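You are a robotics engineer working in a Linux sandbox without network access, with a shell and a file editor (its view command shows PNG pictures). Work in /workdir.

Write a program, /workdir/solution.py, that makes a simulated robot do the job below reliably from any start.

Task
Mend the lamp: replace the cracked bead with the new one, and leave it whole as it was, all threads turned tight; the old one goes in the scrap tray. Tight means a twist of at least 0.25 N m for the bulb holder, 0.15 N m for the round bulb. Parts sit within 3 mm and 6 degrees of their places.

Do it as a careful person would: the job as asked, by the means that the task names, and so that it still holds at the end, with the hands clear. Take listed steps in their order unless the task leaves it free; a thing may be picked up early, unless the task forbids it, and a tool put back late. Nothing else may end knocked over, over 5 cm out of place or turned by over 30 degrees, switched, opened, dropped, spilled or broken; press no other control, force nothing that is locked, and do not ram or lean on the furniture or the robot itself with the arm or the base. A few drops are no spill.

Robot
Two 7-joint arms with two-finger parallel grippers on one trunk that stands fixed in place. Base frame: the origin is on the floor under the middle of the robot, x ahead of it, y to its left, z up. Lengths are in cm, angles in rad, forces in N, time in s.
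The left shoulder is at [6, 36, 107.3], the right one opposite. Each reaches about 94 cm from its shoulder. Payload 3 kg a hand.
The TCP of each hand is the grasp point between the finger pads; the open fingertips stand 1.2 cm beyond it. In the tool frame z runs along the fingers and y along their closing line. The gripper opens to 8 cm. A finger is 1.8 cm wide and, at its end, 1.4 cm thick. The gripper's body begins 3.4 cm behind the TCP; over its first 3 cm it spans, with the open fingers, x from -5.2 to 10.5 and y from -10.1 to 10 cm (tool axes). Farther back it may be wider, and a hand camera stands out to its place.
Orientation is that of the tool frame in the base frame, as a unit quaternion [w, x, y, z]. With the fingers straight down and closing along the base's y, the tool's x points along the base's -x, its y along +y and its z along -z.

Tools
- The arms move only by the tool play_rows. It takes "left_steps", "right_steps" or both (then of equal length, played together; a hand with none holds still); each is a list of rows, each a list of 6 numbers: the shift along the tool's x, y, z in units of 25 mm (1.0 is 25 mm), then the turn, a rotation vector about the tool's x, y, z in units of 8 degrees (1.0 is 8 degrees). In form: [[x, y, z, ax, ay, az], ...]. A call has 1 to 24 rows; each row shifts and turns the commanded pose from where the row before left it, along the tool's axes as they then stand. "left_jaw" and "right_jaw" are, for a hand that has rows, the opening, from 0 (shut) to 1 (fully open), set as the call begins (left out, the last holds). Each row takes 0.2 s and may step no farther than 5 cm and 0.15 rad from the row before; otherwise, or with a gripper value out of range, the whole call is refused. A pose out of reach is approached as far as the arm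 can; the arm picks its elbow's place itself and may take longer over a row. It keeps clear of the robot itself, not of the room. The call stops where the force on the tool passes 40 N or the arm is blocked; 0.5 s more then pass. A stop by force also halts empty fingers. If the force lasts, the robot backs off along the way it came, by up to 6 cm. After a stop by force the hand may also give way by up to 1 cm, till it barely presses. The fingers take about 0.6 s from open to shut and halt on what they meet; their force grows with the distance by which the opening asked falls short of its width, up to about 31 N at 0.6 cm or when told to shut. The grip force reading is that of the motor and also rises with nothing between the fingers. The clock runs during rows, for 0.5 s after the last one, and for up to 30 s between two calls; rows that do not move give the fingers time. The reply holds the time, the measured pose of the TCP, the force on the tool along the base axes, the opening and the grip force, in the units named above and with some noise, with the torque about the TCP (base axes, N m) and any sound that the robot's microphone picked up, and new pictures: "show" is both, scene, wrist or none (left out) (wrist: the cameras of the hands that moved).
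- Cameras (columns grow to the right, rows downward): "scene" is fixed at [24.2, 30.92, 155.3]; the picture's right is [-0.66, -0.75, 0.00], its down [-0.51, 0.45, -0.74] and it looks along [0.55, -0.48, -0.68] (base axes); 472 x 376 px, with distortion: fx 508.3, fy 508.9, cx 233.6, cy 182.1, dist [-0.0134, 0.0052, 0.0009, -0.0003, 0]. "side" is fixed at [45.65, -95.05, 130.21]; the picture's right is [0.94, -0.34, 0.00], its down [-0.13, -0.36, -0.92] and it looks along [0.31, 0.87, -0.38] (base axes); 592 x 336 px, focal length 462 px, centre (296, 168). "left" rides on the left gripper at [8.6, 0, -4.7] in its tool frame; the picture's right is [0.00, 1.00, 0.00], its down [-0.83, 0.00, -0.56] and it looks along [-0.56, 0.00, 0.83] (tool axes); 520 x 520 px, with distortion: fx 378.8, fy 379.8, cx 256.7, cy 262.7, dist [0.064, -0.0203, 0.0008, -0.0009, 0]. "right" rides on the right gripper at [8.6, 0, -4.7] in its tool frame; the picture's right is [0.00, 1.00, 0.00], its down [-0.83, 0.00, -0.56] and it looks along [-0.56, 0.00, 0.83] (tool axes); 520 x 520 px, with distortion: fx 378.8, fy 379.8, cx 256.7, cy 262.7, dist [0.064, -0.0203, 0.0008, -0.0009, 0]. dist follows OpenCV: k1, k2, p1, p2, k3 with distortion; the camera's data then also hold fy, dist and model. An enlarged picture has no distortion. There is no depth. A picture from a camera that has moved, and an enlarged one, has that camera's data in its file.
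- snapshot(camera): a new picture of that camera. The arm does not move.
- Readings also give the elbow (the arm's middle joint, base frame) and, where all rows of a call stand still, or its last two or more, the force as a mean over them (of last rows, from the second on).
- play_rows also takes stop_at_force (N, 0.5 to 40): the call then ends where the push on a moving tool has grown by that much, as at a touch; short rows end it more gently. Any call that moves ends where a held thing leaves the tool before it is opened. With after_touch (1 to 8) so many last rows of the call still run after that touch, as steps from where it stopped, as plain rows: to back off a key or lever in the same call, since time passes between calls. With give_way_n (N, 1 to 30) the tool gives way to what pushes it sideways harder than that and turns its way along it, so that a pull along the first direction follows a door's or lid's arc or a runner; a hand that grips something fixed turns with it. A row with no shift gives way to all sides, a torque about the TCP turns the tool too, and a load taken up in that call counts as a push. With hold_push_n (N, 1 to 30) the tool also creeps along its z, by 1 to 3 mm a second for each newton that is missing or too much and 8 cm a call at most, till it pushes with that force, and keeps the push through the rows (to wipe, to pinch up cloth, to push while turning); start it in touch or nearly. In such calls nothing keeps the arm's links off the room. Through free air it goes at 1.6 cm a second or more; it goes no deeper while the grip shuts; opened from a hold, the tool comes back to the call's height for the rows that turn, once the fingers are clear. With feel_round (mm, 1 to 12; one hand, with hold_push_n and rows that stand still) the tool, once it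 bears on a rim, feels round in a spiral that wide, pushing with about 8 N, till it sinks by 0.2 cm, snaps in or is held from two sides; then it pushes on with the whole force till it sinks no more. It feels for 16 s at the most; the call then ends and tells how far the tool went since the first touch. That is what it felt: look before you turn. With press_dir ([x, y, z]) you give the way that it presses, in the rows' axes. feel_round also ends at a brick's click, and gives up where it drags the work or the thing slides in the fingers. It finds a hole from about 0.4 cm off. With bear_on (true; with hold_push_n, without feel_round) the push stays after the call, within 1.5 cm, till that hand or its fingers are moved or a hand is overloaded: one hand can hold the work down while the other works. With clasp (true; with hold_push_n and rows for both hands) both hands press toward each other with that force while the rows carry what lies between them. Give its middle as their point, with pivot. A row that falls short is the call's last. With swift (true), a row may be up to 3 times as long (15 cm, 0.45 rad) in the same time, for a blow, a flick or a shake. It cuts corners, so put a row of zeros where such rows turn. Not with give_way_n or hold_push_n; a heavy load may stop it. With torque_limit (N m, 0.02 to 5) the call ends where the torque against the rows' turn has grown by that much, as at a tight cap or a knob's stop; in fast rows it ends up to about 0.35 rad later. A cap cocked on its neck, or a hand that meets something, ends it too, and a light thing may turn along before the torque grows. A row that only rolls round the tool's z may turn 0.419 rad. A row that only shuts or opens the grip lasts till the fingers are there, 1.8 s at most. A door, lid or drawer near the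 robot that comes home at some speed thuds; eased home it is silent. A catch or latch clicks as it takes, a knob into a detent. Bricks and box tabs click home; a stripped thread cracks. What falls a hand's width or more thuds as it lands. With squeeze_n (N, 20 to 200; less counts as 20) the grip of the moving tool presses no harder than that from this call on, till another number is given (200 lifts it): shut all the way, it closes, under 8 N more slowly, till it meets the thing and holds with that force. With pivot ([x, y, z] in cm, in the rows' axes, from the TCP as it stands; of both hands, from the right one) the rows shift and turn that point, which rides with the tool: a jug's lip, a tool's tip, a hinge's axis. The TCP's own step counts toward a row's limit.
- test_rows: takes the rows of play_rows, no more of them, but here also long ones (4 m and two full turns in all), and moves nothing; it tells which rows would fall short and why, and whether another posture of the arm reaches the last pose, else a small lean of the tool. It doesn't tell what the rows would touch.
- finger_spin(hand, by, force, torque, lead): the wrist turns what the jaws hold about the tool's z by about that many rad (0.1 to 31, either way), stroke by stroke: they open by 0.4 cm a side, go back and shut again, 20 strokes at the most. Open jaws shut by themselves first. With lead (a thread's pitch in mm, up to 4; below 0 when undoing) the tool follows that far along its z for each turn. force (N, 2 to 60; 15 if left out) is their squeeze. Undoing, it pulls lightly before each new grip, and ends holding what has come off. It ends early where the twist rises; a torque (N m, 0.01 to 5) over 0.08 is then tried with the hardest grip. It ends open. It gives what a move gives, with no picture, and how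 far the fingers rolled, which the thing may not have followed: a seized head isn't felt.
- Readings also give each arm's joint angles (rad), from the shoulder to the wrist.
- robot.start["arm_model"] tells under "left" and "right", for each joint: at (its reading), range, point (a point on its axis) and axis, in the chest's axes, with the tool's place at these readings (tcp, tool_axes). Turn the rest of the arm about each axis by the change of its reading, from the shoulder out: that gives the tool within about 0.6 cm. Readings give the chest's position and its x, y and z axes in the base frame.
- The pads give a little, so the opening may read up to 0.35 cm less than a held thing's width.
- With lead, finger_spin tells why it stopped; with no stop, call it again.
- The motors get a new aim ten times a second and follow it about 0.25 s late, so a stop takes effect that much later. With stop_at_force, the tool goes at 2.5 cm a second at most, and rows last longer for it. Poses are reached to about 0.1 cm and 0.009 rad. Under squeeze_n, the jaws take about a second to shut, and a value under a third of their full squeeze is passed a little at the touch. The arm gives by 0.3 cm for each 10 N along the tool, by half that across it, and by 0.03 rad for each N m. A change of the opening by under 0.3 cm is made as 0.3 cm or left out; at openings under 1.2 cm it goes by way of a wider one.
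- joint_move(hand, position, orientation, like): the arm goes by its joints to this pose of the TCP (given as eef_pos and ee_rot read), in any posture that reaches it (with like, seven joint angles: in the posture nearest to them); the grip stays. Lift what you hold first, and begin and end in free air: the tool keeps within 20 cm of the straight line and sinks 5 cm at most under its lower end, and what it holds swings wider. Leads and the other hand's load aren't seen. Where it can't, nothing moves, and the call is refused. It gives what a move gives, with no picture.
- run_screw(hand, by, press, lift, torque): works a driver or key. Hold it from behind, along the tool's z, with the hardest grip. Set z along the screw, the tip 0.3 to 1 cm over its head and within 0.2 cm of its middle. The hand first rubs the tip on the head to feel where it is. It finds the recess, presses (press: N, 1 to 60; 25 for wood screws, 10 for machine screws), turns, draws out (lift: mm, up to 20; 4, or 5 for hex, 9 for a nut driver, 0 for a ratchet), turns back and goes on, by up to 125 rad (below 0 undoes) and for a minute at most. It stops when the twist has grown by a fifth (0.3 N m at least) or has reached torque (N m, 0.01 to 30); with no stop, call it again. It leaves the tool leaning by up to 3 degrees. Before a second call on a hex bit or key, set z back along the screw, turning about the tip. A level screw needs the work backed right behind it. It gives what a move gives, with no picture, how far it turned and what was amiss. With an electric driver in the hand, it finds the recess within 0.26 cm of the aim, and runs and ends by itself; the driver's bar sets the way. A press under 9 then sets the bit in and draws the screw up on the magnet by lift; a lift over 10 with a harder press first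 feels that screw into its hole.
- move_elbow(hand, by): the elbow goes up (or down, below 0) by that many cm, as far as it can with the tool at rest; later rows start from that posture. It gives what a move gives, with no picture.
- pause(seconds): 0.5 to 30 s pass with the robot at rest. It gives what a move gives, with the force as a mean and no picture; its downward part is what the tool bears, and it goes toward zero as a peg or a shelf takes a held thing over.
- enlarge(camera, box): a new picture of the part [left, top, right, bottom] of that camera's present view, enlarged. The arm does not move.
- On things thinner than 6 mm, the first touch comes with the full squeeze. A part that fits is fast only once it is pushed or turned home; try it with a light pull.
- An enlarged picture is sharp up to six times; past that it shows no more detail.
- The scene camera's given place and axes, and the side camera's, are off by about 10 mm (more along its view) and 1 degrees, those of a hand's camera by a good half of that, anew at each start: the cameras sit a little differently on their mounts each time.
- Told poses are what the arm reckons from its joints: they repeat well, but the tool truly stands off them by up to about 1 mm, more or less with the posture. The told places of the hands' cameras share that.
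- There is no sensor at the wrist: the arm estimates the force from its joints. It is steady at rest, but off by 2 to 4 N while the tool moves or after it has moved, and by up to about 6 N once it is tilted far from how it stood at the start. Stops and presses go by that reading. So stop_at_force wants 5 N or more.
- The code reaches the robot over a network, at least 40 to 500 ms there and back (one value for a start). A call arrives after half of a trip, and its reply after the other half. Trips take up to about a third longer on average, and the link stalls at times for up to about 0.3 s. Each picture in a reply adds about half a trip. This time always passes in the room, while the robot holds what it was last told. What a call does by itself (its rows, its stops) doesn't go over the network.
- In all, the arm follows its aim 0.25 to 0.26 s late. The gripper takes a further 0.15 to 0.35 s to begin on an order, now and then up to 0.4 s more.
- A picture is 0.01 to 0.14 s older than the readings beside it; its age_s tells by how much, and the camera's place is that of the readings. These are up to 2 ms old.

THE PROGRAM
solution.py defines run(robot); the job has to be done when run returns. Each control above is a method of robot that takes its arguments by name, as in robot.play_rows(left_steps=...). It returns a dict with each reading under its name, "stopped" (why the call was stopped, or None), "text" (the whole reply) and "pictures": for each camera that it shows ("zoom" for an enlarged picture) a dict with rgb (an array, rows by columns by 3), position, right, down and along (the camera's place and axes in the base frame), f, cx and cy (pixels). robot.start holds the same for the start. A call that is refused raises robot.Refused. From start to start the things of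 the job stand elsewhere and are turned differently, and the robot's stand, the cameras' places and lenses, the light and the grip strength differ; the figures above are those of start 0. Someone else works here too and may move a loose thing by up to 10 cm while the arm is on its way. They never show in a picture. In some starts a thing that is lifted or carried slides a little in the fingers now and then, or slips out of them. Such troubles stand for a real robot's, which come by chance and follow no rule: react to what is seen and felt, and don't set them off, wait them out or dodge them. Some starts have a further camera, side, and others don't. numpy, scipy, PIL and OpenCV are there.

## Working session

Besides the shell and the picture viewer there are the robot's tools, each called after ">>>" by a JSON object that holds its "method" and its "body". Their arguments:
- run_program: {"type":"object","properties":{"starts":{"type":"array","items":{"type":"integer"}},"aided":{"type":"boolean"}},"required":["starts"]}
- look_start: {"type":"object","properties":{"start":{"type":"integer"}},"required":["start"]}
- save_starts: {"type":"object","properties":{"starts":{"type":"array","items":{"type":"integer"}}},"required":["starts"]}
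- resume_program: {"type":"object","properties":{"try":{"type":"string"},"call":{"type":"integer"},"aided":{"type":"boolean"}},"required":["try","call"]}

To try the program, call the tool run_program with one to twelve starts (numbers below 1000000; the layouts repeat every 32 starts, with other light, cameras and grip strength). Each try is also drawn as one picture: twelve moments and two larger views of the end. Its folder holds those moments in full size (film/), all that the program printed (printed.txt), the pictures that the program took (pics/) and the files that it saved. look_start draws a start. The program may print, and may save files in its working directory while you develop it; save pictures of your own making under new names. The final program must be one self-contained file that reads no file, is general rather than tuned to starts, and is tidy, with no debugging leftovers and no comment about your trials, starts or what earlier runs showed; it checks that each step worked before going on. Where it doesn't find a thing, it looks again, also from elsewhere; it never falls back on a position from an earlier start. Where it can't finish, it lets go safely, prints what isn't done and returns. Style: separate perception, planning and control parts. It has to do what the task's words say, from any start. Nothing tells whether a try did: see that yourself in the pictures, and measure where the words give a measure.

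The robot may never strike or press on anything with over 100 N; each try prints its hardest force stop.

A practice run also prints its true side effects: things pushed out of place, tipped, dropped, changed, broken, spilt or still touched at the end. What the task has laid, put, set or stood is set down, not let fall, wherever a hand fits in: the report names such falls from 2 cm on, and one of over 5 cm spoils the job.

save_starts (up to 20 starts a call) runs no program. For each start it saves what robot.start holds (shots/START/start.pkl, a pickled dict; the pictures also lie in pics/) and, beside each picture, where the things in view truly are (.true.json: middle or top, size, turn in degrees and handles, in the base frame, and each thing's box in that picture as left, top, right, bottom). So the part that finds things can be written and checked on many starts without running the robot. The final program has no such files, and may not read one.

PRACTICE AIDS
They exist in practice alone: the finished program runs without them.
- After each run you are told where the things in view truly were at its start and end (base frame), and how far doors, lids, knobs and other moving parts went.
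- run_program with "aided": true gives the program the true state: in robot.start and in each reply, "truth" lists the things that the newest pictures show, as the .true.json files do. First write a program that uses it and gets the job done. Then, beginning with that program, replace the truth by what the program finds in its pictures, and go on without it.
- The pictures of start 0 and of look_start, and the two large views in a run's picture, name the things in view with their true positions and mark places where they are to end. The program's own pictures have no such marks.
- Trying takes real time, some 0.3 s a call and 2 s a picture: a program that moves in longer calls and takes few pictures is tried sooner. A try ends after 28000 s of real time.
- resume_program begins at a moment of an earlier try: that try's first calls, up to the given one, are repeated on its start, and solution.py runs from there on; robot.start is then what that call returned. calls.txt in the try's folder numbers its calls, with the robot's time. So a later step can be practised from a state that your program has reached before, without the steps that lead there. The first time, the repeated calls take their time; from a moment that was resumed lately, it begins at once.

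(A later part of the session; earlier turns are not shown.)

```bash
cd /workdir; sed -n '20,60p' runs/019_start0/log.txt | cut -c1-200; echo ......; awk '/^> set_aside/{f=1} f' runs/019_start0/log.txt | cut -c1-190 | head -230
```

```text
      [21] 40.9 r n9 right_jaw=0.76 [ 70.56 -19.63  97.83] F [0.5 0.5 0.4] M 0.04 w 6.08 q4 1.70 q7 0.12
      [23] 42.4 r n1  [ 70.56 -19.65  97.82] F [ 0.6  0.5 -0.1] M 0.02 w 6.08 q4 1.70 q7 0.12
      [24] 45.5 r n12 stop_at_force=8 [ 70.59 -19.62  92.74] F [-0.4  0.5  0.5] M 0.0 w 6.08 q4 1.73 q7 0.13 foot -109 hold 0 z86.2
      [25] 46.5 r n1  [ 70.59 -19.63  92.76] F [-0.3  0.5  0.5] M 0.02 w 6.08 q4 1.73 q7 0.13 foot -109 hold 0 z86.2
> unscrew right
> regrip right -0.60 92.80
      [26] 48.2 r n1 right_jaw=0.71 [ 70.59 -19.62  92.76] F [-0.3  0.5  0.5] M 0.0 w 5.69 q4 1.73 q7 0.13 foot -109 hold 0 z86.2
      [27] 49.6 r n3  [ 70.6  -19.61  92.75] F [ 0.4 -0.7  0.4] M 0.01 w 5.69 q4 1.73 q7 0.93 foot -109 hold 0 z86.2
      [28] 50.6 r n1  [ 70.59 -19.6   92.76] F [ 0.4 -0.7  0.6] M 0.04 w 5.69 q4 1.73 q7 0.92 foot -109 hold 0 z86.2
> shut_on right lamp top
      [29] 52.5 r n1 right_jaw=0.00 [ 70.57 -19.64  92.75] F [ 0.2 -1.2  0.7] M 0.02 w 4.33 q4 1.74 q7 0.92 foot -109 hold 0 z86.2
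< regrip [ 0.42 -0.69  0.6 ] cpu 0.0
      [30] 53.9 r n3  [ 70.57 -19.64  92.75] F [-1.6 -1.7  5.9] M 0.01 w 4.33 q4 1.74 q7 0.92 foot -109 hold 0 z86.2
      [31] 56.5 r n9  [ 70.63 -19.66  92.8 ] F [ 0.8 -1.   2.7] M 0.03 w 4.33 q4 1.71 q7 -2.14 foot -109 hold -171 z86.2
> on_thread right [ 0.42 -0.69  0.6 ]
      [32] 57.9 r n3  [ 70.62 -19.65  92.8 ] F [ 1.7 -1.7  1.6] M 0.1 w 4.33 q4 1.71 q7 -2.15 foot -109 hold -170 z86.2
      [33] 60.2 r n15 stop_at_force=5.50 [ 70.62 -19.64  92.8 ] F [ 2.  -0.3 -0.7] M 0.08 w 4.33 q4 1.71 q7 -2.15 foot -109 hold -170 z86.2 stopped in row 7 (right hand): the force on the tool changed
< on_thread True cpu 0.0
> regrip right -0.60 92.85
      [34] 61.8 r n1 right_jaw=0.71 [ 70.52 -19.56  92.79] F [ 1.2 -0.3 -0.8] M 0.0 w 5.69 q4 1.71 q7 -2.15 foot -109 hold -170 z86.2
      [35] 64.4 r n9  [ 70.53 -19.58  92.83] F [ 0.2  0.  -0.9] M 0.13 w 5.69 q4 1.73 q7 0.94 foot -109 hold -170 z86.2
      [36] 65.4 r n1  [ 70.52 -19.58  92.82] F [ 0.6  0.3 -0.8] M 0.16 w 5.69 q4 1.73 q7 0.93 foot -109 hold -170 z86.2
> shut_on right lamp top
      [37] 67.3 r n1 right_jaw=0.00 [ 70.53 -19.59  92.87] F [ 0.3 -0.2 -0.5] M 0.05 w 4.33 q4 1.73 q7 0.93 foot -109 hold -170 z86.2
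< regrip [ 0.6  0.3 -0.8] cpu 0.0
      [38] 68.7 r n3  [ 70.54 -19.59  92.87] F [-1.5 -0.9  4.5] M 0.07 w 4.33 q4 1.73 q7 0.93 foot -109 hold -170 z86.2
      [39] 71.3 r n9  [ 70.59 -19.5   92.96] F [0.4 2.1 3.1] M 0.11 w 4.33 q4 1.70 q7 -2.15 foot -107 hold 17 z86.3
> on_thread right [ 0.6  0.3 -0.8]
      [40] 72.7 r n3  [ 70.58 -19.51  92.96] F [2.3 1.7 1.2] M 0.15 w 4.33 q4 1.71 q7 -2.15 foot -107 hold 17 z86.3
      [41] 74.1 r n3  [ 70.59 -19.5   92.96] F [ 1.6  1.  -0.5] M 0.13 w 4.33 q4 1.70 q7 -2.15 foot -107 hold 17 z86.3
      [42] 75.9 r n14 stop_at_force=5.50 [ 70.59 -19.5   92.96] F [-0.3  0.2 -0.4] M -0.05 w 4.33 q4 1.70 q7 -2.15 foot -107 hold 17 z86.3 stopped in row 5 (right hand): the force on the tool changed 
< on_thread True cpu 0.0
> regrip right -0.60 92.91
      [43] 77.3 r n1 right_jaw=0.71 [ 70.56 -19.53  92.96] F [ 0.2  0.3 -0.8] M 0.01 w 5.73 q4 1.71 q7 -2.15 foot -107 hold 17 z86.3
      [44] 79.9 r n9  [ 70.58 -19.56  93.  ] F [ 0.2  0.1 -0.8] M 0.03 w 5.73 q4 1.73 q7 0.93 foot -107 hold 17 z86.3
      [45] 80.9 r n1  [ 70.52 -19.66  92.85] F [-0.4  0.2 -0.7] M -0.11 w 5.73 q4 1.74 q7 0.92 foot -107 hold 17 z86.3
      [46] 82.1 r n2  [ 70.58 -19.58  93.01] F [-0.4 -0.2 -1. ] M 0.01 w 5.73 q4 1.73 q7 0.92 foot -107 hold 17 z86.3
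      [47] 83.3 r n2  [ 70.66 -19.64  92.9 ] F [ 0.   0.3 -0.8] M 0.06 w 5.73 q4 1.73 q7 0.92 foot -107 hold 17 z86.3
> shut_on right lamp top
      [48] 85.4 r n1 right_jaw=0.00 [ 70.7  -19.58  92.91] F [ 0.2  0.4 -0.8] M 0.04 w 4.37 q4 1.73 q7 0.92 foot -107 hold 17 z86.3
< regrip [ 0.   0.3 -0.8] cpu 0.0
......
> set_aside right (right)
> travel right [ 70.51 -36.12  80.56   0.     0.    -0.  ]
      [101] 178.6 r n17  [ 70.52 -27.83  96.43] F [ 0.7  0.2 -2.8] M -0.07 w 4.33 q4 1.77 q7 -1.07
      [102] 183.3 r n20  [ 70.33 -36.04  85.56] F [ 0.5 -0.4 -1.3] M -0.02 w 4.33 q4 1.84 q7 0.12
   IN HAND lamp top [0.   0.04 6.66] expected [0.01 0.02 6.56] tilt 3
> lower right [ 70.51 -36.12  80.56   0.     0.    -0.  ]
      [104] 186.8 r n11 stop_at_force=8 [ 70.29 -36.03  81.36] F [ 0.5  0.3 -1.6] M 0.1 w 4.33 q4 1.83 q7 0.14
      [105] 189.9 r n18 stop_at_force=5 [ 70.36 -36.04  80.7 ] F [ 0.6  0.2 -0.2] M -0.06 w 4.33 q4 1.83 q7 0.14 stopped in row 11 (right hand): the force on the tool changed by as much as w
< lower 0.14 cpu 0.0
> let_go right
      [106] 191.3 r n1 right_jaw=0.74 [ 70.36 -36.04  80.7 ] F [ 0.7  0.2 -0.1] M -0.07 w 5.93 q4 1.83 q7 0.14
      [107] 192.5 r n2  [ 70.31 -36.03  85.68] F [ 1.  -0.3 -0.7] M 0.06 w 5.93 q4 1.85 q7 0.12
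> take right collar
> reach_for right collar
> plan_grip right collar
> choose right [ 70.6 -19.6  85. ] 1.40 4.00 (collar, lamp base)
< choose ([ 70.6  -19.6   86.4    0.     0.     0.25], 2.50) cpu 0.0
< plan_grip ([ 70.6  -19.6   86.4    0.     0.     0.25], 2.50) cpu 0.0
> travel right [ 70.6  -19.6   86.4    0.     0.     0.25]
      [109] 195.7 r n10 right_jaw=0.50 [ 70.61 -19.48  91.43] F [-0.9 -0.2 -0.8] M -0.04 w 4.02 q4 1.73 q7 0.14
      [111] 197.2 r n1  [ 70.81 -19.71  91.43] F [-1.3  0.  -1.1] M 0.09 w 4.02 q4 1.72 q7 0.14
      [112] 200.4 r n12 stop_at_force=8 [ 70.84 -19.75  86.43] F [0.9 0.2 0.2] M 0.05 w 4.02 q4 1.73 q7 0.15
      [113] 201.4 r n1  [ 70.83 -19.74  86.43] F [0.8 0.  0.1] M 0.06 w 4.02 q4 1.73 q7 0.15
> shut_on right collar
      [114] 202.6 r n1 right_jaw=0.00 [ 70.83 -19.74  86.42] F [ 0.8 -0.   0.1] M 0.05 w 2.26 q4 1.73 q7 0.15
      [115] 205.0 r n8 stop_at_force=8 [ 70.79 -19.68  89.5 ] F [ 0.7  0.6 -0.8] M -0.01 w 2.26 q4 1.73 q7 0.14
   IN HAND collar [0.09 0.   1.4 ] expected [0.02 0.05 1.43] tilt 0
> set_aside right (right)
> travel right [ 69.03 -51.24  75.43   0.     0.     0.36]
      [117] 210.1 r n19  [ 68.93 -51.27  80.41] F [0.  0.2 0.3] M 0.11 w 2.26 q4 1.82 q7 -0.45
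   IN HAND collar [0.01 0.08 1.41] expected [0.02 0.05 1.43] tilt 0
> lower right [ 69.03 -51.24  75.43   0.     0.     0.36]
      [119] 213.5 r n11 stop_at_force=8 [ 68.93 -51.23  76.2 ] F [1.5 0.2 0.9] M 0.08 w 2.26 q4 1.79 q7 -0.44
      [120] 216.9 r n18 stop_at_force=5 [ 68.95 -51.27  75.42] F [-0.8 -0.2  0.6] M 0.06 w 2.26 q4 1.78 q7 -0.44 stopped in row 13 (right hand): the force on the tool changed by as much as w
< lower -0.01 cpu 0.0
> let_go right
      [121] 218.3 r n1 right_jaw=0.47 [ 68.96 -51.27  75.42] F [-1.  -0.3  0.7] M 0.06 w 3.74 q4 1.78 q7 -0.44
      [122] 219.5 r n2  [ 68.87 -51.15  80.35] F [ 0.1  0.1 -0.1] M -0.06 w 3.74 q4 1.82 q7 -0.45
> take right ring
> reach_for right ring
> plan_grip right ring
> choose right [ 70.8 -19.7  84. ] 1.40 4.40 (ring, lamp base)
< choose ([ 70.8  -19.7   85.4    0.     0.     0.25], 2.50) cpu 0.0
< plan_grip ([ 70.8  -19.7   85.4    0.     0.     0.25], 2.50) cpu 0.0
> travel right [ 70.8  -19.7   85.4    0.     0.     0.25]
      [124] 224.5 r n18 right_jaw=0.55 [ 70.87 -19.7   90.48] F [-0.1  0.1 -0.2] M -0.07 w 4.37 q4 1.73 q7 0.14
      [126] 226.0 r n1  [ 70.86 -19.73  90.49] F [-0.1  0.2 -0. ] M -0.06 w 4.37 q4 1.73 q7 0.14
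      [127] 229.2 r n12 stop_at_force=8 [ 70.84 -19.66  85.43] F [-0.3  0.2  0.2] M -0.06 w 4.37 q4 1.73 q7 0.16
      [128] 230.2 r n1  [ 70.84 -19.69  85.43] F [-0.2  0.3  0.3] M -0.01 w 4.37 q4 1.73 q7 0.16
> shut_on right ring
      [129] 232.1 r n1 right_jaw=0.00 [ 70.84 -19.68  85.43] F [-0.2  0.3  0.2] M -0.01 w 2.65 q4 1.73 q7 0.16
      [130] 235.1 r n11 stop_at_force=8 [ 70.8  -19.74  89.51] F [-0.5  0.3 -1.4] M -0.04 w 2.65 q4 1.73 q7 0.14
   IN HAND ring [0.09 0.05 1.41] expected [ 0.04 -0.01  1.43] tilt 0
> set_aside right (right)
> travel right [ 63.04 -28.69  75.43   0.     0.    -0.07]
      [132] 239.2 r n12  [ 63.06 -28.62  80.38] F [0.2 0.4 0.2] M 0.1 w 2.65 q4 2.11 q7 0.35
   IN HAND ring [0.06 0.02 1.38] expected [ 0.04 -0.01  1.43] tilt 0
> lower right [ 63.04 -28.69  75.43   0.     0.    -0.07]
      [134] 242.6 r n11 stop_at_force=8 [ 63.01 -28.65  76.25] F [-0.7  0.   0. ] M -0.1 w 2.65 q4 2.08 q7 0.39
      [135] 246.1 r n18 stop_at_force=5 [ 63.05 -28.65  75.42] F [-0.9 -0.5 -0.3] M 0.15 w 2.65 q4 2.07 q7 0.39 stopped in row 13 (right hand): the force on the tool changed by as much as wa
< lower -0.01 cpu 0.0
> let_go right
      [136] 247.5 r n1 right_jaw=0.52 [ 63.05 -28.64  75.42] F [-0.7 -0.2 -0.3] M 0.15 w 4.25 q4 2.07 q7 0.39
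      [137] 248.7 r n2  [ 63.02 -28.66  80.37] F [ 0.   0.3 -1. ] M 0.12 w 4.25 q4 2.11 q7 0.36
> take right cracked bead
> reach_for right cracked bead
> plan_grip right cracked bead
> choose right [ 70.8 -19.7  80.6] 3.30 6.20 (cracked bead, lamp base)
< choose ([ 70.8  -19.7   83.9    0.     0.     0.25], 2.50) cpu 0.0
< plan_grip ([ 70.8  -19.7   83.9    0.     0.     0.25], 2.50) cpu 0.0
> travel right [ 70.8  -19.7   83.9    0.     0.     0.25]
      [139] 252.4 r n12 right_jaw=0.77 [ 70.73 -19.67  88.96] F [ 0.1  0.5 -0.8] M 0.01 w 6.24 q4 1.74 q7 0.14
      [141] 253.8 r n1  [ 70.72 -19.69  88.95] F [-0.   0.3 -1.2] M -0.01 w 6.24 q4 1.74 q7 0.14
      [142] 257.1 r n12 stop_at_force=8 [ 70.71 -19.75  83.83] F [ 0.5  0.  -0.1] M -0.05 w 6.24 q4 1.74 q7 0.17
      [143] 258.1 r n1  [ 70.71 -19.74  83.86] F [ 0.5  0.1 -0.1] M -0.03 w 6.24 q4 1.74 q7 0.17
      [144] 259.3 r n2  [ 70.82 -19.62  83.85] F [ 0.3  0.2 -0.6] M 0.1 w 6.24 q4 1.73 q7 0.17
> shut_on right cracked bead
      [145] 261.1 r n1 right_jaw=0.00 [ 70.84 -19.62  83.96] F [ 0.3 -0.2 -0.3] M -0.08 w 4.49 q4 1.73 q7 0.17
      [146] 265.7 r n19 stop_at_force=8 [ 70.84 -19.72  91.36] F [ 0.8  0.2 -0.8] M 0.11 w 4.49 q4 1.73 q7 0.14
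   IN HAND cracked bead [0.04 0.01 3.36] expected [ 0.05 -0.09  3.25] tilt 0
> plan_discard right
> choose right [85.36 -7.93 76.7 ] 1.60 5.60 (scrap tray, cracked bead) True
< choose ([84.81 -7.89 78.2  -0.03 -0.35  0.36], 2.50) cpu 0.8
< plan_discard ([84.81 -7.89 78.2  -0.03 -0.35  0.36], 2.50) cpu 0.8
> discard right
> plan_discard right
> choose right [85.36 -7.93 76.7 ] 1.60 5.60 (scrap tray, cracked bead) True
< choose ([84.81 -7.89 78.2  -0.03 -0.35  0.36], 2.50) cpu 0.8
< plan_discard ([84.81 -7.89 78.2  -0.03 -0.35  0.36], 2.50) cpu 0.8
> travel right [84.81 -7.89 78.2  -0.03 -0.35  0.36]
      [148] 270.9 r n12  [83.03 -7.77 82.94] F [ 0.1  0.9 -0.2] M -0.01 w 4.45 q4 1.15 q7 0.29
   IN HAND cracked bead [0.65 0.29 3.3 ] expected [ 0.05 -0.09  3.25] tilt 20
      [151] 273.1 r n2  [84.66 -7.95 80.63] F [ 0.   1.5 -0.7] M 0.17 w 4.45 q4 0.99 q7 0.25
> lower right [84.81 -7.89 77.9  -0.03 -0.35  0.36]
      [152] 275.1 r n6 stop_at_force=8 [84.72 -7.9  78.71] F [ 0.4  1.  -0.5] M 0.12 w 4.45 q4 0.94 q7 0.25
      [153] 278.4 r n18 stop_at_force=5 [84.81 -7.88 77.98] F [0.1 0.6 0.2] M 0.08 w 4.45 q4 0.92 q7 0.25 stopped in row 12 (right hand): the force on the tool changed by as much as was aske
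< lower 0.08 cpu 0.0
> let_go right
      [154] 279.8 r n1 right_jaw=0.75 [84.82 -7.89 78.01] F [0.2 0.2 0.5] M 0.1 w 6.04 q4 0.92 q7 0.25
      [155] 281.0 r n2  [82.96 -7.81 82.63] F [ 1.7  0.6 -0.2] M 0.02 w 6.04 q4 1.15 q7 0.29
> plan_grip right new bead
> choose right [71.9  0.8 75.7] 1.45 6.00 (new bead) True
< choose ([71.9   0.8  77.15  0.    0.    0.51], 2.50) cpu 0.0
< plan_grip ([71.9   0.8  77.15  0.    0.    0.51], 2.50) cpu 0.0
> take right new bead
> reach_for right new bead
> plan_grip right new bead
> choose right [71.9  0.8 75.7] 1.45 6.00 (new bead) True
< choose ([71.9   0.8  77.15  0.    0.    0.51], 2.50) cpu 0.0
< plan_grip ([71.9   0.8  77.15  0.    0.    0.51], 2.50) cpu 0.0
> travel right [71.9   0.8  77.15  0.    0.    0.51]
      [156] 284.6 r n14 right_jaw=0.77 [71.79  0.79 82.18] F [-0.1  0.5  0.4] M 0.04 w 6.04 q4 1.23 q7 0.14
      [158] 286.1 r n1  [71.79  0.77 82.19] F [0.  0.2 0.4] M 0.04 w 6.04 q4 1.23 q7 0.14
      [159] 289.3 r n12 stop_at_force=8 [71.78  0.77 77.14] F [1.5 1.  0.4] M 0.02 w 6.04 q4 1.19 q7 0.14
      [160] 290.3 r n1  [71.79  0.76 77.16] F [1.4 1.  0.4] M 0.03 w 6.04 q4 1.19 q7 0.14
      [161] 291.5 r n2  [71.94  0.75 77.13] F [1.2 0.9 0.3] M 0.0 w 6.04 q4 1.18 q7 0.14
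> shut_on right new bead
      [162] 293.6 r n1 right_jaw=0.00 [71.94  0.77 77.15] F [1.1 1.  0.2] M -0.01 w 4.41 q4 1.18 q7 0.14
      [163] 294.6 r n1  [71.92  0.77 78.59] F [ 0.1  1.7 -1.1] M -0.01 w 4.41 q4 1.19 q7 0.15
   IN HAND new bead [0.   0.04 3.09] expected [0.01 0.06 3.13] tilt 0
> put_on_rod right
> choose right [ 70.8 -19.7  80.6] 3.15 6.00 (lamp base)
< choose ([ 70.8  -19.7   83.75   0.     0.     0.25], 2.50) cpu 0.0
      [165] 298.7 r n14  [ 70.76 -19.72  93.74] F [-0.3  0.2 -1.2] M 0.05 w 4.41 q4 1.71 q7 0.10
   IN HAND new bead [-0.06  0.01  3.14] expected [0.01 0.06 3.13] tilt 0
      [168] 300.6 r n1  [ 70.84 -19.78  90.98] F [0.  0.4 0. ] M 0.08 w 4.41 q4 1.72 q7 0.11
      [169] 305.0 r n18 stop_at_force=5 [ 70.8  -19.8   89.17] F [0.9 0.7 0. ] M -0.05 w 4.41 q4 1.73 q7 0.13
> lower right [ 70.83 -19.76  83.73   0.     0.     0.25]
      [170] 308.2 r n12 stop_at_force=8 [ 70.81 -19.75  84.57] F [ 1.   0.3 -0.8] M 0.07 w 4.41 q4 1.73 q7 0.14
      [171] 311.6 r n18 stop_at_force=5 [ 70.74 -19.82  83.76] F [ 0.3 -0.7 -0.1] M 0.08 w 4.41 q4 1.73 q7 0.14 stopped in row 13 (right hand): the force on the tool changed by as much as wa
< lower 0.03 cpu 0.0
> let_go right
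      [172] 312.8 r n1 right_jaw=0.75 [ 70.74 -19.82  83.76] F [ 0.4 -0.7 -0.3] M 0.08 w 6.01 q4 1.73 q7 0.14
      [173] 314.0 r n2  [ 70.85 -19.84  88.7 ] F [-0.1  0.5 -0.2] M 0.04 w 6.01 q4 1.73 q7 0.13
> take right ring
> reach_for right ring
> plan_grip right ring
> choose right [ 63.  -28.6  74.5] 0.90 4.20 (ring) False
< choose ([ 63.   -28.6   75.4    0.     0.    -0.07], 2.07) cpu 0.0
< plan_grip ([ 63.   -28.6   75.4    0.     0.    -0.07], 2.07) cpu 0.0
> travel right [ 63.   -28.6   75.4    0.     0.    -0.07]
      [174] 317.2 r n12 right_jaw=0.55 [ 63.08 -28.54  80.36] F [-0.4  0.1 -0.4] M 0.01 w 4.41 q4 2.12 q7 0.33
      [176] 318.7 r n1  [ 63.05 -28.55  80.36] F [-0.7  0.5 -0.3] M 0.08 w 4.41 q4 2.12 q7 0.33
      [177] 321.9 r n12 stop_at_force=8 [ 63.11 -28.54  75.28] F [ 0.6 -0.2  0.2] M -0.01 w 4.41 q4 2.08 q7 0.35
      [178] 322.9 r n1  [ 63.11 -28.55  75.3 ] F [ 0.5 -0.2  0.2] M -0.02 w 4.41 q4 2.08 q7 0.35
      [179] 324.1 r n2  [ 62.97 -28.56  75.41] F [ 0.5  0.  -0.3] M 0.04 w 4.41 q4 2.08 q7 0.35
> shut_on right ring
      [180] 326.0 r n1 right_jaw=0.00 [ 62.97 -28.56  75.4 ] F [ 0.6  0.1 -0.3] M 0.03 w 2.65 q4 2.08 q7 0.35
      [181] 327.0 r n1  [ 62.87 -28.65  76.83] F [ 1.1 -0.3  0.4] M 0.04 w 2.65 q4 2.10 q7 0.34
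   IN HAND ring [-0.02  0.05  1.43] expected [-0.02 -0.04  1.41] tilt 0
> put_on_rod right
> choose right [ 70.8 -19.7  84. ] 1.40 4.20 (lamp base)
< choose ([ 70.8  -19.7   85.4    0.     0.     0.25], 2.50) cpu 0.0
      [183] 330.5 r n11  [ 70.78 -19.72  95.35] F [ 0.6 -0.1 -0.9] M 0.01 w 2.65 q4 1.71 q7 0.11
   IN HAND ring [-0.02  0.01  1.45] expected [-0.02 -0.04  1.41] tilt 0
      [186] 332.8 r n3  [ 70.78 -19.64  89.19] F [-0.7 -1.   0.4] M 0.06 w 2.65 q4 1.74 q7 0.14
      [187] 334.0 r n2  [ 70.71 -19.71  89.37] F [-0.3 -1.3 -0.1] M 0.05 w 2.65 q4 1.74 q7 0.13
      [188] 338.4 r n18 stop_at_force=5 [ 70.72 -19.65  87.55] F [-0.9  0.6  0.4] M 0.03 w 2.65 q4 1.74 q7 0.14
> lower right [ 70.76 -19.69  85.41   0.     0.     0.25]
      [189] 340.0 r n4 stop_at_force=8 [ 70.74 -19.66  86.19] F [0.2 1.  0.2] M 0.14 w 2.65 q4 1.74 q7 0.14
      [190] 343.4 r n18 stop_at_force=5 [ 70.79 -19.67  85.4 ] F [0.4 1.6 0.9] M 0.07 w 2.61 q4 1.74 q7 0.15 stopped in row 13 (right hand): the force on the tool changed by as much as was a
< lower -0.01 cpu 0.0
> let_go right
      [191] 344.9 r n1 right_jaw=0.52 [ 70.8  -19.67  85.4 ] F [0.6 1.7 0.7] M 0.08 w 4.21 q4 1.74 q7 0.15
      [192] 346.0 r n2  [ 70.74 -19.71  90.33] F [ 1.5 -0.3 -1. ] M 0.06 w 4.21 q4 1.74 q7 0.13
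> take right collar
> reach_for right collar
> plan_grip right collar
> choose right [ 68.9 -51.3  74.6] 0.80 3.80 (collar) False
< choose ([ 68.9  -51.3   75.4    0.     0.     0.36], 2.50) cpu 0.0
< plan_grip ([ 68.9  -51.3   75.4    0.     0.     0.36], 2.50) cpu 0.0
> travel right [ 68.9  -51.3   75.4    0.     0.     0.36]
      [193] 350.5 r n18 right_jaw=0.50 [ 68.98 -51.29  80.46] F [ 0.4  0.6 -0.8] M 0.01 w 3.94 q4 1.81 q7 -0.48
      [195] 351.9 r n1  [ 68.97 -51.31  80.51] F [ 0.4  0.4 -0.9] M 0.0 w 3.94 q4 1.81 q7 -0.48
      [196] 355.1 r n12 stop_at_force=8 [ 68.95 -51.33  75.44] F [ 0.   1.3 -0.1] M 0.15 w 3.94 q4 1.78 q7 -0.47
      [197] 356.1 r n1  [ 68.94 -51.34  75.45] F [ 0.2  1.2 -0.1] M 0.15 w 3.94 q4 1.78 q7 -0.48
> shut_on right collar
      [198] 357.5 r n1 right_jaw=0.00 [ 68.94 -51.34  75.45] F [ 0.2  1.2 -0.1] M 0.15 w 2.26 q4 1.78 q7 -0.48
      [199] 358.7 r n1  [ 68.94 -51.35  76.94] F [0.  1.4 0.1] M 0.03 w 2.26 q4 1.79 q7 -0.48
   IN HAND collar [0.02 0.06 1.44] expected [0.02 0.05 1.45] tilt 0
> put_on_rod right
> choose right [ 70.8 -19.7  85. ] 1.40 3.80 (lamp base)
< choose ([ 70.8  -19.7   86.4    0.     0.     0.25], 2.50) cpu 0.0
      [201] 363.5 r n18  [ 70.74 -19.62  96.36] F [-0.5 -0.2  0.1] M -0.03 w 2.26 q4 1.70 q7 0.10
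   IN HAND collar [0.03 0.03 1.46] expected [0.02 0.05 1.45] tilt 0
      [204] 365.9 r n3  [ 70.77 -19.77  89.27] F [-0.5  1.3  0.4] M -0.02 w 2.26 q4 1.73 q7 0.13
      [205] 367.1 r n2  [ 70.91 -19.75  89.36] F [-0.4  1.4  0.7] M 0.06 w 2.26 q4 1.72 q7 0.13
      [206] 370.5 r n18 stop_at_force=5 [ 70.88 -19.71  88.39] F [ 1.2 -0.7  0.9] M 0.08 w 2.26 q4 1.73 q7 0.13 stopped in row 13 (right hand): the force on the tool changed by as much as wa
      [207] 374.2 r n3 hold_push_n=6 feel_round=5 [ 70.83 -19.66  86.46] F [ 0.2 -0.3  2.8] M 0.04 w 2.26 q4 1.73 q7 0.14 the right tool went since the first touch: [-0.03, 0.04, -1.12] stop
> lower right [ 70.83 -19.66  86.45  -0.     0.     0.25]
      [208] 376.0 r n10 stop_at_force=5 [ 70.84 -19.68  86.46] F [1.6 0.6 0.2] M 0.01 w 2.26 q4 1.73 q7 0.14 stopped in row 5 (right hand): the force on the tool changed by as much as was as
< lower 0.01 cpu 0.0
> let_go right
      [209] 377.2 r n1 right_jaw=0.47 [ 70.84 -19.68  86.46] F [1.6 0.6 0.2] M 0.05 w 3.86 q4 1.73 q7 0.14
      [210] 378.4 r n2  [ 70.83 -19.74  91.48] F [0.3 0.8 0.2] M -0.04 w 3.86 q4 1.72 q7 0.12
> take right lamp top
> reach_for right lamp top
> plan_grip right lamp top
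> choose right [ 70.2 -35.9  78.4] 2.20 5.90 (lamp top) False
< choose ([ 70.2 -35.9  80.6   0.    0.    0. ], 2.50) cpu 0.0
< plan_grip ([ 70.2 -35.9  80.6   0.    0.    0. ], 2.50) cpu 0.0
> travel right [ 70.2 -35.9  80.6   0.    0.    0. ]
      [211] 381.2 r n10 right_jaw=0.76 [ 70.26 -35.95  85.56] F [-0.5  1.1  0.5] M 0.03 w 6.04 q4 1.85 q7 0.09
      [213] 382.7 r n1  [ 70.26 -35.95  85.58] F [-0.4  1.   0.5] M 0.03 w 6.04 q4 1.85 q7 0.09
      [214] 385.9 r n12 stop_at_force=8 [ 70.24 -35.91  80.55] F [ 0.1 -0.7  1. ] M 0.05 w 6.04 q4 1.84 q7 0.10
      [215] 386.9 r n1  [ 70.24 -35.92  80.55] F [ 0.1 -0.8  1. ] M 0.06 w 6.04 q4 1.84 q7 0.10
> shut_on right lamp top
      [216] 388.8 r n1 right_jaw=0.00 [ 70.25 -35.91  80.55] F [ 0.2 -0.7  1.1] M 0.06 w 4.33 q4 1.84 q7 0.10
      [217] 389.8 r n1  [ 70.19 -35.94  81.92] F [ 0.9 -0.4 -2.1] M 0.01 w 4.33 q4 1.85 q7 0.09
   IN HAND lamp top [-0.01 -0.1   6.52] expected [ 0.04 -0.02  6.55] tilt 0
> put_on_rod right
> choose right [ 70.8 -19.7  86.2] 6.60 5.90 (lamp base)
< choose ([ 70.8  -19.7   92.8    0.     0.     0.25], 2.50) cpu 0.0
      [219] 393.7 r n13  [ 70.74 -19.71 102.72] F [ 0.8 -0.3 -0.9] M 0.03 w 4.33 q4 1.64 q7 0.08
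   IN HAND lamp top [-0.01 -0.09  6.52] expected [ 0.04 -0.02  6.55] tilt 1
      [222] 396.0 r n3  [ 70.76 -19.71  94.43] F [-0.3  0.5 -0.5] M 0.11 w 4.33 q4 1.72 q7 0.12
      [223] 399.6 r n17 stop_at_force=5 [ 70.84 -19.74  93.14] F [-2.4 -0.1 -0.6] M 0.02 w 4.33 q4 1.72 q7 0.11 foot -100 hold -72 z86.6 stopped in row 14 (right hand): the force on the tool
> screw_on right
> regrip right 2.71 93.14
      [224] 401.0 r n1 right_jaw=0.71 [ 70.85 -19.69  93.16] F [-0.8 -0.3  0.3] M -0.05 w 5.73 q4 1.72 q7 0.12 foot -100 hold -72 z86.6
      [225] 403.2 r n7  [ 70.85 -19.72  93.18] F [ 1.  -0.1  0.2] M -0.01 w 5.73 q4 1.70 q7 -2.17 foot -100 hold -72 z86.6
      [226] 404.2 r n1  [ 70.85 -19.73  93.17] F [0.8 0.4 0.7] M -0.01 w 5.73 q4 1.70 q7 -2.16 foot -100 hold -72 z86.6
> shut_on right lamp top
      [227] 406.1 r n1 right_jaw=0.00 [ 70.77 -19.68  93.17] F [-0.6 -1.2  1.1] M 0.1 w 4.33 q4 1.70 q7 -2.16 foot -100 hold -72 z86.6
< regrip [0.8 0.4 0.7] cpu 0.0
      [228] 407.5 r n3  [ 70.74 -19.71  93.16] F [-2.8 -2.3  6.8] M 0.09 w 4.33 q4 1.70 q7 -2.16 foot -100 hold -72 z86.6
      [229] 410.1 r n9  [ 70.85 -19.78  93.13] F [ 0.9 -1.5  6.3] M 0.21 w 4.33 q4 1.72 q7 0.90 foot -100 hold 98 z86.5
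      [230] 411.5 r n3  [ 70.84 -19.78  93.13] F [ 2.9 -0.9  1.5] M 0.22 w 4.33 q4 1.72 q7 0.90 foot -100 hold 98 z86.5
> regrip right 2.71 93.09
      [231] 412.7 r n1 right_jaw=0.71 [ 70.77 -19.73  93.1 ] F [ 1.3 -0.2  1.1] M 0.1 w 5.69 q4 1.72 q7 0.90 foot -100 hold 98 z86.5
```

View /workdir/runs/019_start0/film.png

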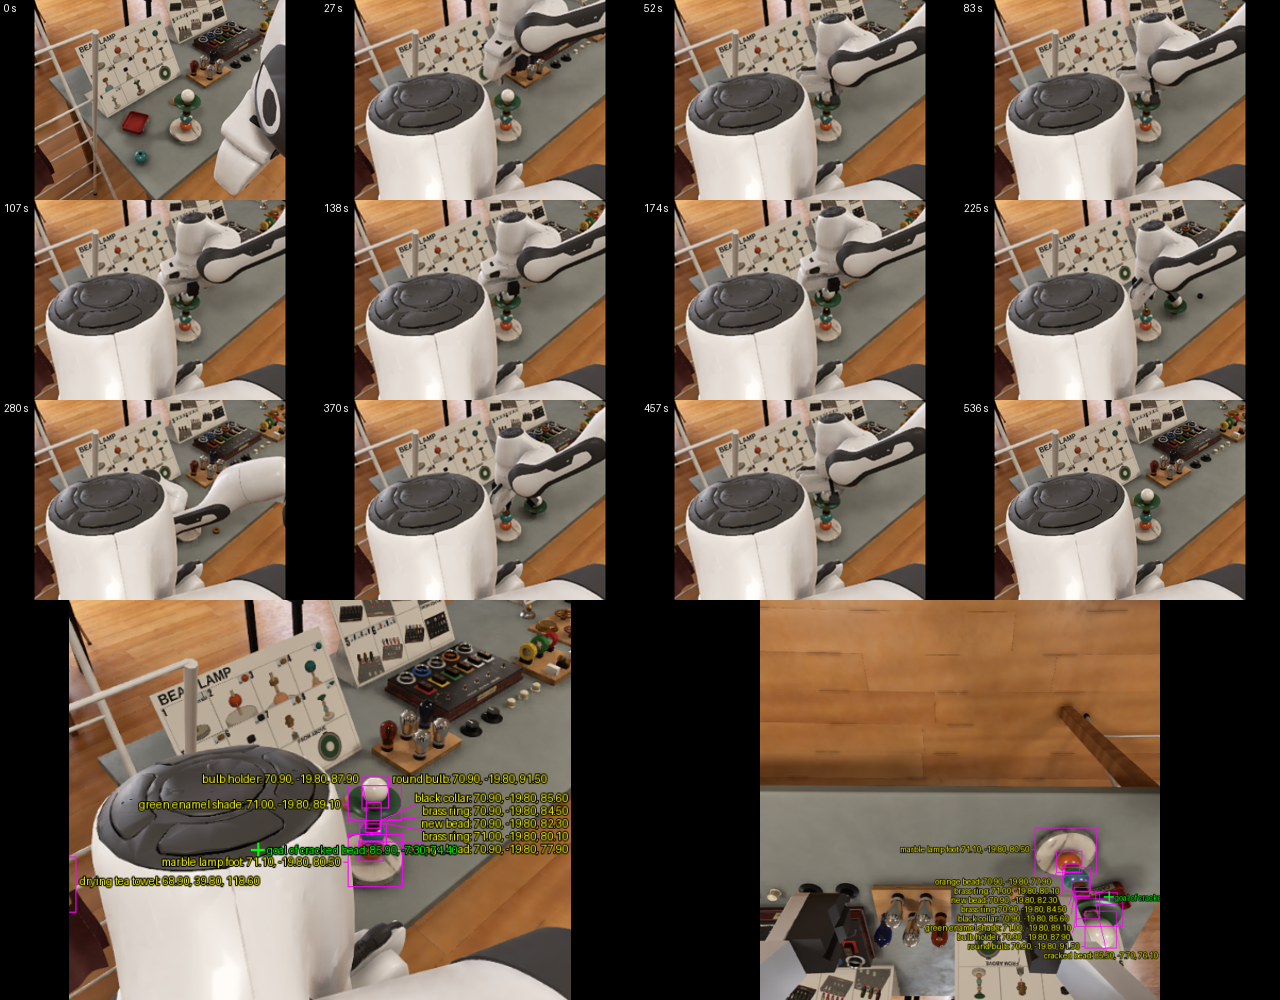

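```bash
cd /workdir && grep -n "on_thread\|foot" runs/019_start0/log.txt | sed -n '25,75p' | cut -c1-170 | grep -v "^[0-9]*:>" | awk 'NR%1==0' | tail -32; echo; tail -62 runs/019_start0/log.txt | cut -c1-150
```

```text
75:      [58] 102.1 r n3  [ 70.7  -19.4   92.93] F [3.  1.5 3.7] M 0.19 w 4.33 q4 1.72 q7 0.92 foot -109 hold -151 z86.3
76:      [59] 104.7 r n9  [ 70.68 -19.34  92.98] F [1.6 3.1 2.9] M 0.05 w 4.33 q4 1.71 q7 -2.16 foot -109 hold 39 z86.4
78:      [60] 106.1 r n3  [ 70.67 -19.36  92.98] F [1.4 3.1 1.5] M 0.06 w 4.33 q4 1.71 q7 -2.16 foot -109 hold 39 z86.4
79:      [61] 107.5 r n3  [ 70.68 -19.35  92.98] F [ 1.   2.6 -0. ] M 0.07 w 4.33 q4 1.71 q7 -2.16 foot -109 hold 39 z86.4
80:      [62] 109.3 r n14 stop_at_force=5.50 [ 70.66 -19.35  92.98] F [ 2.   1.9 -1.1] M -0.04 w 4.33 q4 1.71 q7 -2.16 foot -109 hold 39 z86.4 stopped in row 5 (right han
81:< on_thread True cpu 0.0
83:      [63] 110.5 r n1 right_jaw=0.71 [ 70.65 -19.51  92.98] F [0.2 1.4 0. ] M 0.06 w 5.73 q4 1.71 q7 -2.16 foot -109 hold 39 z86.4
84:      [64] 113.1 r n9  [ 70.66 -19.55  93.08] F [0.6 0.2 1.1] M 0.05 w 5.73 q4 1.73 q7 0.91 foot -109 hold 39 z86.4
85:      [65] 114.2 r n1  [ 70.58 -19.77  93.07] F [0.1 0.2 0.2] M 0.05 w 5.73 q4 1.73 q7 0.90 foot -109 hold 39 z86.4
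86:      [66] 115.4 r n2  [ 70.57 -19.56  93.01] F [ 0.5 -0.3  0. ] M -0.01 w 5.73 q4 1.73 q7 0.91 foot -109 hold 39 z86.4
88:      [67] 117.2 r n1 right_jaw=0.00 [ 70.58 -19.5   93.04] F [2.5 1.2 0.1] M 0.11 w 4.33 q4 1.73 q7 0.91 foot -109 hold 39 z86.4
90:      [68] 118.5 r n3  [ 70.67 -19.45  93.01] F [2.4 2.8 4.5] M 0.09 w 4.33 q4 1.72 q7 0.92 foot -109 hold 39 z86.4
91:      [69] 121.1 r n9  [ 70.53 -19.38  93.04] F [-3.2  1.7  3.6] M 0.22 w 4.33 q4 1.71 q7 -2.16 foot -107 hold -133 z86.4
93:      [70] 122.5 r n3  [ 70.52 -19.38  93.04] F [-0.7  2.3  1.8] M 0.21 w 4.33 q4 1.72 q7 -2.16 foot -107 hold -133 z86.4
94:      [71] 124.0 r n3  [ 70.52 -19.39  93.04] F [ 0.2  2.8 -0. ] M 0.19 w 4.33 q4 1.72 q7 -2.16 foot -107 hold -133 z86.4
95:      [72] 125.8 r n14 stop_at_force=5.50 [ 70.48 -19.46  93.05] F [ 0.   0.6 -0.1] M 0.13 w 4.33 q4 1.72 q7 -2.17 foot -107 hold -133 z86.4 stopped in row 5 (right ha
96:< on_thread True cpu 0.0
98:      [73] 127.2 r n1 right_jaw=0.71 [ 70.59 -19.53  93.06] F [-0.2  0.5 -0.1] M 0.02 w 5.73 q4 1.71 q7 -2.16 foot -107 hold -133 z86.4
99:      [74] 129.8 r n9  [ 70.58 -19.58  93.04] F [ 0.8 -0.2 -1.5] M 0.15 w 5.73 q4 1.73 q7 0.91 foot -107 hold -133 z86.4
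100:      [75] 130.8 r n1  [ 70.67 -19.69  93.04] F [ 0.8 -0.1 -0.9] M 0.13 w 5.73 q4 1.72 q7 0.90 foot -107 hold -133 z86.4
101:      [76] 132.0 r n2  [ 70.6  -19.61  93.03] F [ 0.9 -0.7 -0.8] M 0.1 w 5.73 q4 1.72 q7 0.90 foot -107 hold -133 z86.4
103:      [77] 133.9 r n1 right_jaw=0.00 [ 70.63 -19.57  93.04] F [ 1.4 -0.7 -0.6] M 0.18 w 4.33 q4 1.72 q7 0.91 foot -107 hold -133 z86.4
105:      [78] 135.3 r n3  [ 70.63 -19.57  93.03] F [-0.  -1.3  3. ] M 0.17 w 4.33 q4 1.72 q7 0.91 foot -107 hold -133 z86.4
106:      [79] 137.9 r n9  [ 70.61 -19.68  93.15] F [-3.3 -0.3  3.9] M 0.13 w 4.33 q4 1.71 q7 -2.17 foot -103 hold 52 z86.5
108:      [80] 139.4 r n3  [ 70.54 -19.66  93.13] F [-0.1 -1.4  0.1] M 0.08 w 4.33 q4 1.71 q7 -2.16 foot -103 hold 52 z86.5
109:      [81] 141.1 r n13 stop_at_force=5.50 [ 70.58 -19.65  93.13] F [-1.7 -2.  -0.9] M 0.11 w 4.33 q4 1.71 q7 -2.16 foot -103 hold 52 z86.5 stopped in row 5 (right han
110:< on_thread True cpu 0.0
112:      [82] 142.5 r n1 right_jaw=0.71 [ 70.62 -19.59  93.21] F [-0.4 -0.7 -1.2] M 0.1 w 5.73 q4 1.70 q7 -2.17 foot -103 hold 52 z86.5
113:      [83] 145.1 r n9  [ 70.61 -19.54  93.25] F [-1.   0.4 -0.8] M 0.03 w 5.73 q4 1.72 q7 0.91 foot -103 hold 52 z86.5
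114:      [84] 146.1 r n1  [ 70.6  -19.57  93.19] F [-0.8  0.1 -1.3] M 0.0 w 5.73 q4 1.72 q7 0.90 foot -103 hold 52 z86.5
116:      [85] 148.0 r n1 right_jaw=0.00 [ 70.52 -19.67  93.19] F [-2.3 -1.5 -0.8] M 0.09 w 4.33 q4 1.73 q7 0.90 foot -103 hold 52 z86.5
118:      [86] 149.4 r n3  [ 70.52 -19.68  93.18] F [-4.6 -2.8  4.5] M -0.04 w 4.33 q4 1.73 q7 0.90 foot -103 hold 52 z86.5

> shut_on right lamp top
      [262] 463.9 r n1 right_jaw=0.00 [ 70.76 -19.74  92.93] F [ 0.  -0.2 -0.3] M -0.03 w 4.33 q4 1.70 q7 -2.18 foot -100 hold -111 z86.4
< regrip [ 0.4 -0.3 -0.4] cpu 0.0
      [263] 465.3 r n3  [ 70.76 -19.74  92.93] F [-1.6 -0.7  5.2] M -0.06 w 4.33 q4 1.70 q7 -2.18 foot -100 hold -111 z86.4
      [264] 467.9 r n9  [ 70.85 -19.77  92.87] F [-0.8 -2.3  5.1] M 0.0 w 4.33 q4 1.72 q7 0.90 foot -100 hold 59 z86.3
      [265] 469.3 r n3  [ 70.85 -19.77  92.87] F [ 0.1 -1.8  3.6] M -0.01 w 4.33 q4 1.72 q7 0.90 foot -100 hold 59 z86.3
> regrip right 2.71 92.88
      [266] 470.7 r n1 right_jaw=0.71 [ 70.79 -19.7   92.66] F [-0.2 -0.7  1.6] M 0.03 w 5.73 q4 1.72 q7 0.91 foot -100 hold 59 z86.3
      [267] 473.3 r n9  [ 70.77 -19.58  92.77] F [-0.2  0.3  0.8] M 0.12 w 5.73 q4 1.71 q7 -2.19 foot -100 hold 59 z86.3
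      [268] 474.3 r n1  [ 70.73 -19.72  92.7 ] F [-0.3 -1.3  0.8] M 0.12 w 5.73 q4 1.71 q7 -2.18 foot -100 hold 59 z86.3
      [269] 475.5 r n2  [ 70.84 -19.64  92.87] F [-0.2 -1.   0.8] M 0.06 w 5.73 q4 1.70 q7 -2.18 foot -100 hold 59 z86.3
> shut_on right lamp top
      [270] 477.4 r n1 right_jaw=0.00 [ 70.8  -19.72  92.85] F [-1.9 -2.2  0.9] M 0.09 w 4.29 q4 1.71 q7 -2.18 foot -100 hold 59 z86.3
< regrip [-0.2 -1.   0.8] cpu 0.0
      [271] 478.8 r n3  [ 70.83 -19.71  92.85] F [-4.3 -3.2  4.8] M 0.07 w 4.29 q4 1.70 q7 -2.18 foot -100 hold 59 z86.3
      [272] 481.4 r n9  [ 70.86 -19.73  92.81] F [-1.9 -2.1  6.3] M 0.11 w 4.29 q4 1.72 q7 0.90 foot -100 hold -131 z86.3
      [273] 482.8 r n3  [ 70.86 -19.72  92.81] F [-1.4 -1.7  4.5] M 0.08 w 4.29 q4 1.72 q7 0.90 foot -100 hold -131 z86.3
> regrip right 2.71 92.82
      [274] 484.4 r n1 right_jaw=0.71 [ 70.85 -19.73  92.81] F [0.2 1.1 0.8] M 0.11 w 5.69 q4 1.72 q7 0.90 foot -100 hold -131 z86.3
      [275] 487.0 r n9  [ 70.86 -19.64  92.67] F [0.6 0.6 1. ] M 0.02 w 5.69 q4 1.70 q7 -2.19 foot -100 hold -131 z86.3
      [276] 488.0 r n1  [ 70.83 -19.7   92.63] F [ 0.  -0.6  0.6] M -0.02 w 5.69 q4 1.70 q7 -2.18 foot -100 hold -131 z86.3
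      [277] 489.2 r n2  [ 70.76 -19.62  92.78] F [ 0.1 -1.3  0.3] M 0.0 w 5.69 q4 1.71 q7 -2.18 foot -100 hold -131 z86.3
> shut_on right lamp top
      [278] 491.1 r n1 right_jaw=0.00 [ 70.72 -19.7   92.77] F [-0.2 -1.8  0.3] M 0.15 w 4.33 q4 1.71 q7 -2.18 foot -100 hold -131 z86.3
< regrip [ 0.1 -1.3  0.3] cpu 0.0
      [279] 492.5 r n3  [ 70.72 -19.7   92.77] F [-1.1 -1.9  3.9] M 0.14 w 4.33 q4 1.71 q7 -2.18 foot -100 hold -131 z86.3
      [280] 493.9 r n3  [ 70.73 -19.7   92.77] F [-1.7 -2.2  5.8] M 0.13 w 4.33 q4 1.71 q7 -2.18 foot -100 hold -131 z86.3
      [281] 496.3 r n8  [ 70.9  -19.77  92.74] F [ 3.8 -1.6  6.3] M 0.03 w 4.33 q4 1.72 q7 0.52 foot -100 hold 62 z86.2
      [282] 497.7 r n3  [ 70.9  -19.77  92.74] F [ 2.9 -2.1  3.6] M 0.03 w 4.33 q4 1.72 q7 0.52 foot -100 hold 62 z86.2
> regrip right 2.71 92.78
      [283] 499.6 r n1 right_jaw=0.71 [ 70.91 -19.77  92.73] F [-0.1 -0.3  0.7] M 0.04 w 5.69 q4 1.72 q7 0.52 foot -100 hold 62 z86.2
      [284] 501.9 r n8  [ 70.7  -19.69  92.53] F [-0.1 -0.2  0. ] M -0.03 w 5.69 q4 1.71 q7 -2.20 foot -100 hold 62 z86.2
      [285] 503.0 r n1  [ 70.71 -19.62  92.54] F [-0.2 -0.2  0.1] M -0.1 w 5.69 q4 1.71 q7 -2.20 foot -100 hold 62 z86.2
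      [286] 504.2 r n2  [ 70.86 -19.74  92.82] F [0.  0.2 0.8] M 0.05 w 5.69 q4 1.70 q7 -2.20 foot -100 hold 62 z86.2
> shut_on right lamp top
      [287] 506.1 r n1 right_jaw=0.00 [ 70.85 -19.74  92.81] F [-0.1  0.2  0.7] M 0.05 w 4.33 q4 1.71 q7 -2.20 foot -100 hold 62 z86.2
< regrip [0.  0.2 0.8] cpu 0.0
      [288] 507.5 r n3  [ 70.86 -19.74  92.81] F [-2.6 -0.7  8.4] M 0.07 w 4.33 q4 1.70 q7 -2.20 foot -100 hold 62 z86.2
      [289] 508.9 r n3  [ 70.87 -19.73  92.8 ] F [-5.4 -1.7 15.8] M 0.06 w 4.33 q4 1.71 q7 -2.20 foot -100 hold 62 z86.2
      [290] 510.3 r n3  [ 70.87 -19.73  92.8 ] F [-4.8 -1.  20.9] M 0.05 w 4.33 q4 1.71 q7 -2.20 foot -100 hold 62 z86.2
      [291] 511.3 r n1  [ 70.88 -19.73  92.8 ] F [-5.4 -0.6 20.2] M 0.02 w 4.33 q4 1.71 q7 -2.01 foot -100 hold 50 z86.2
      [292] 512.3 r n1  [ 70.87 -19.74  92.8 ] F [-5.5 -2.4 20.9] M 0.16 w 4.33 q4 1.71 q7 -1.81 foot -100 hold 38 z86.2
      [293] 513.3 r n1  [ 70.88 -19.74  92.79] F [-7.8 -3.3 21. ] M 0.01 w 4.33 q4 1.71 q7 -1.62 foot -100 hold 26 z86.2
      [294] 514.4 r n1  [ 70.87 -19.75  92.78] F [-5.4 -2.5 20.1] M -0.05 w 4.33 q4 1.71 q7 -1.43 foot -100 hold 14 z86.2
      [295] 515.4 r n1  [ 70.86 -19.74  92.78] F [-6.5 -2.3 20.7] M 0.07 w 4.33 q4 1.71 q7 -1.24 foot -100 hold 2 z86.2
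      [296] 516.4 r n1  [ 70.85 -19.74  92.78] F [-5.6 -2.6 19.6] M 0.07 w 4.33 q4 1.71 q7 -1.04 foot -100 hold -10 z86.2
      [297] 517.4 r n1  [ 70.85 -19.74  92.77] F [-6.8 -2.3 20.5] M -0.05 w 4.33 q4 1.71 q7 -0.84 foot -100 hold -22 z86.2
      [298] 518.4 r n1  [ 70.85 -19.73  92.77] F [-5.  -2.6 19.3] M 0.1 w 4.33 q4 1.71 q7 -0.65 foot -100 hold -34 z86.2
      [299] 519.4 r n1  [ 70.85 -19.72  92.77] F [-6.5 -3.2 20.1] M 0.09 w 4.33 q4 1.72 q7 -0.45 foot -100 hold -46 z86.2
      [300] 520.4 r n1  [ 70.84 -19.71  92.73] F [-6.8 -2.8 20.7] M 0.08 w 4.33 q4 1.72 q7 -0.26 foot -100 hold -58 z86.2
      [301] 521.4 r n1  [ 70.83 -19.7   92.72] F [-5.2 -1.5 19.3] M 0.27 w 4.33 q4 1.72 q7 -0.06 foot -100 hold -70 z86.2
      [302] 522.4 r n1  [ 70.84 -19.69  92.72] F [-4.9 -1.8 19.1] M 0.22 w 4.33 q4 1.72 q7 0.13 foot -100 hold -81 z86.2
      [303] 523.4 r n1  [ 70.84 -19.69  92.72] F [-4.6 -1.6 18.6] M 0.18 w 4.33 q4 1.72 q7 0.33 foot -100 hold -93 z86.2
      [304] 524.4 r n1  [ 70.84 -19.68  92.72] F [-4.2 -1.8 19. ] M 0.45 w 4.33 q4 1.72 q7 0.52 foot -100 hold -105 z86.2
      [305] 525.4 r n1  [ 70.91 -19.66  92.72] F [-2.5  0.2 17.2] M 0.53 w 4.33 q4 1.72 q7 0.71 foot -101 hold -115 z86.2
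      [306] 526.5 r n1  [ 70.97 -19.7   92.67] F [ 0.8 -0.6 16.3] M 0.69 w 4.33 q4 1.72 q7 0.90 foot -110 hold -116 z86.2
      [307] 527.9 r n3  [ 70.9  -19.78  92.66] F [ 4.3 -0.8  0.6] M -0.02 w 4.33 q4 1.72 q7 0.92 foot -111 hold -117 z86.2
> let_go right
      [308] 529.0 r n1 right_jaw=0.74 [ 70.75 -19.77  92.67] F [ 2.  -0.6 -0.1] M 0.0 w 5.93 q4 1.73 q7 0.92 foot -111 hold -117 z86.2
      [309] 530.2 r n2  [ 70.78 -19.73  97.66] F [ 0.  -1.  -1.7] M -0.04 w 5.93 q4 1.69 q7 0.92
> rest right
      [310] 535.7 r n23  [ 36.02 -43.15 115.29] F [ 0.1  0.5 -0.4] M 0.03 w 5.93 q4 2.57 q7 -0.12
```

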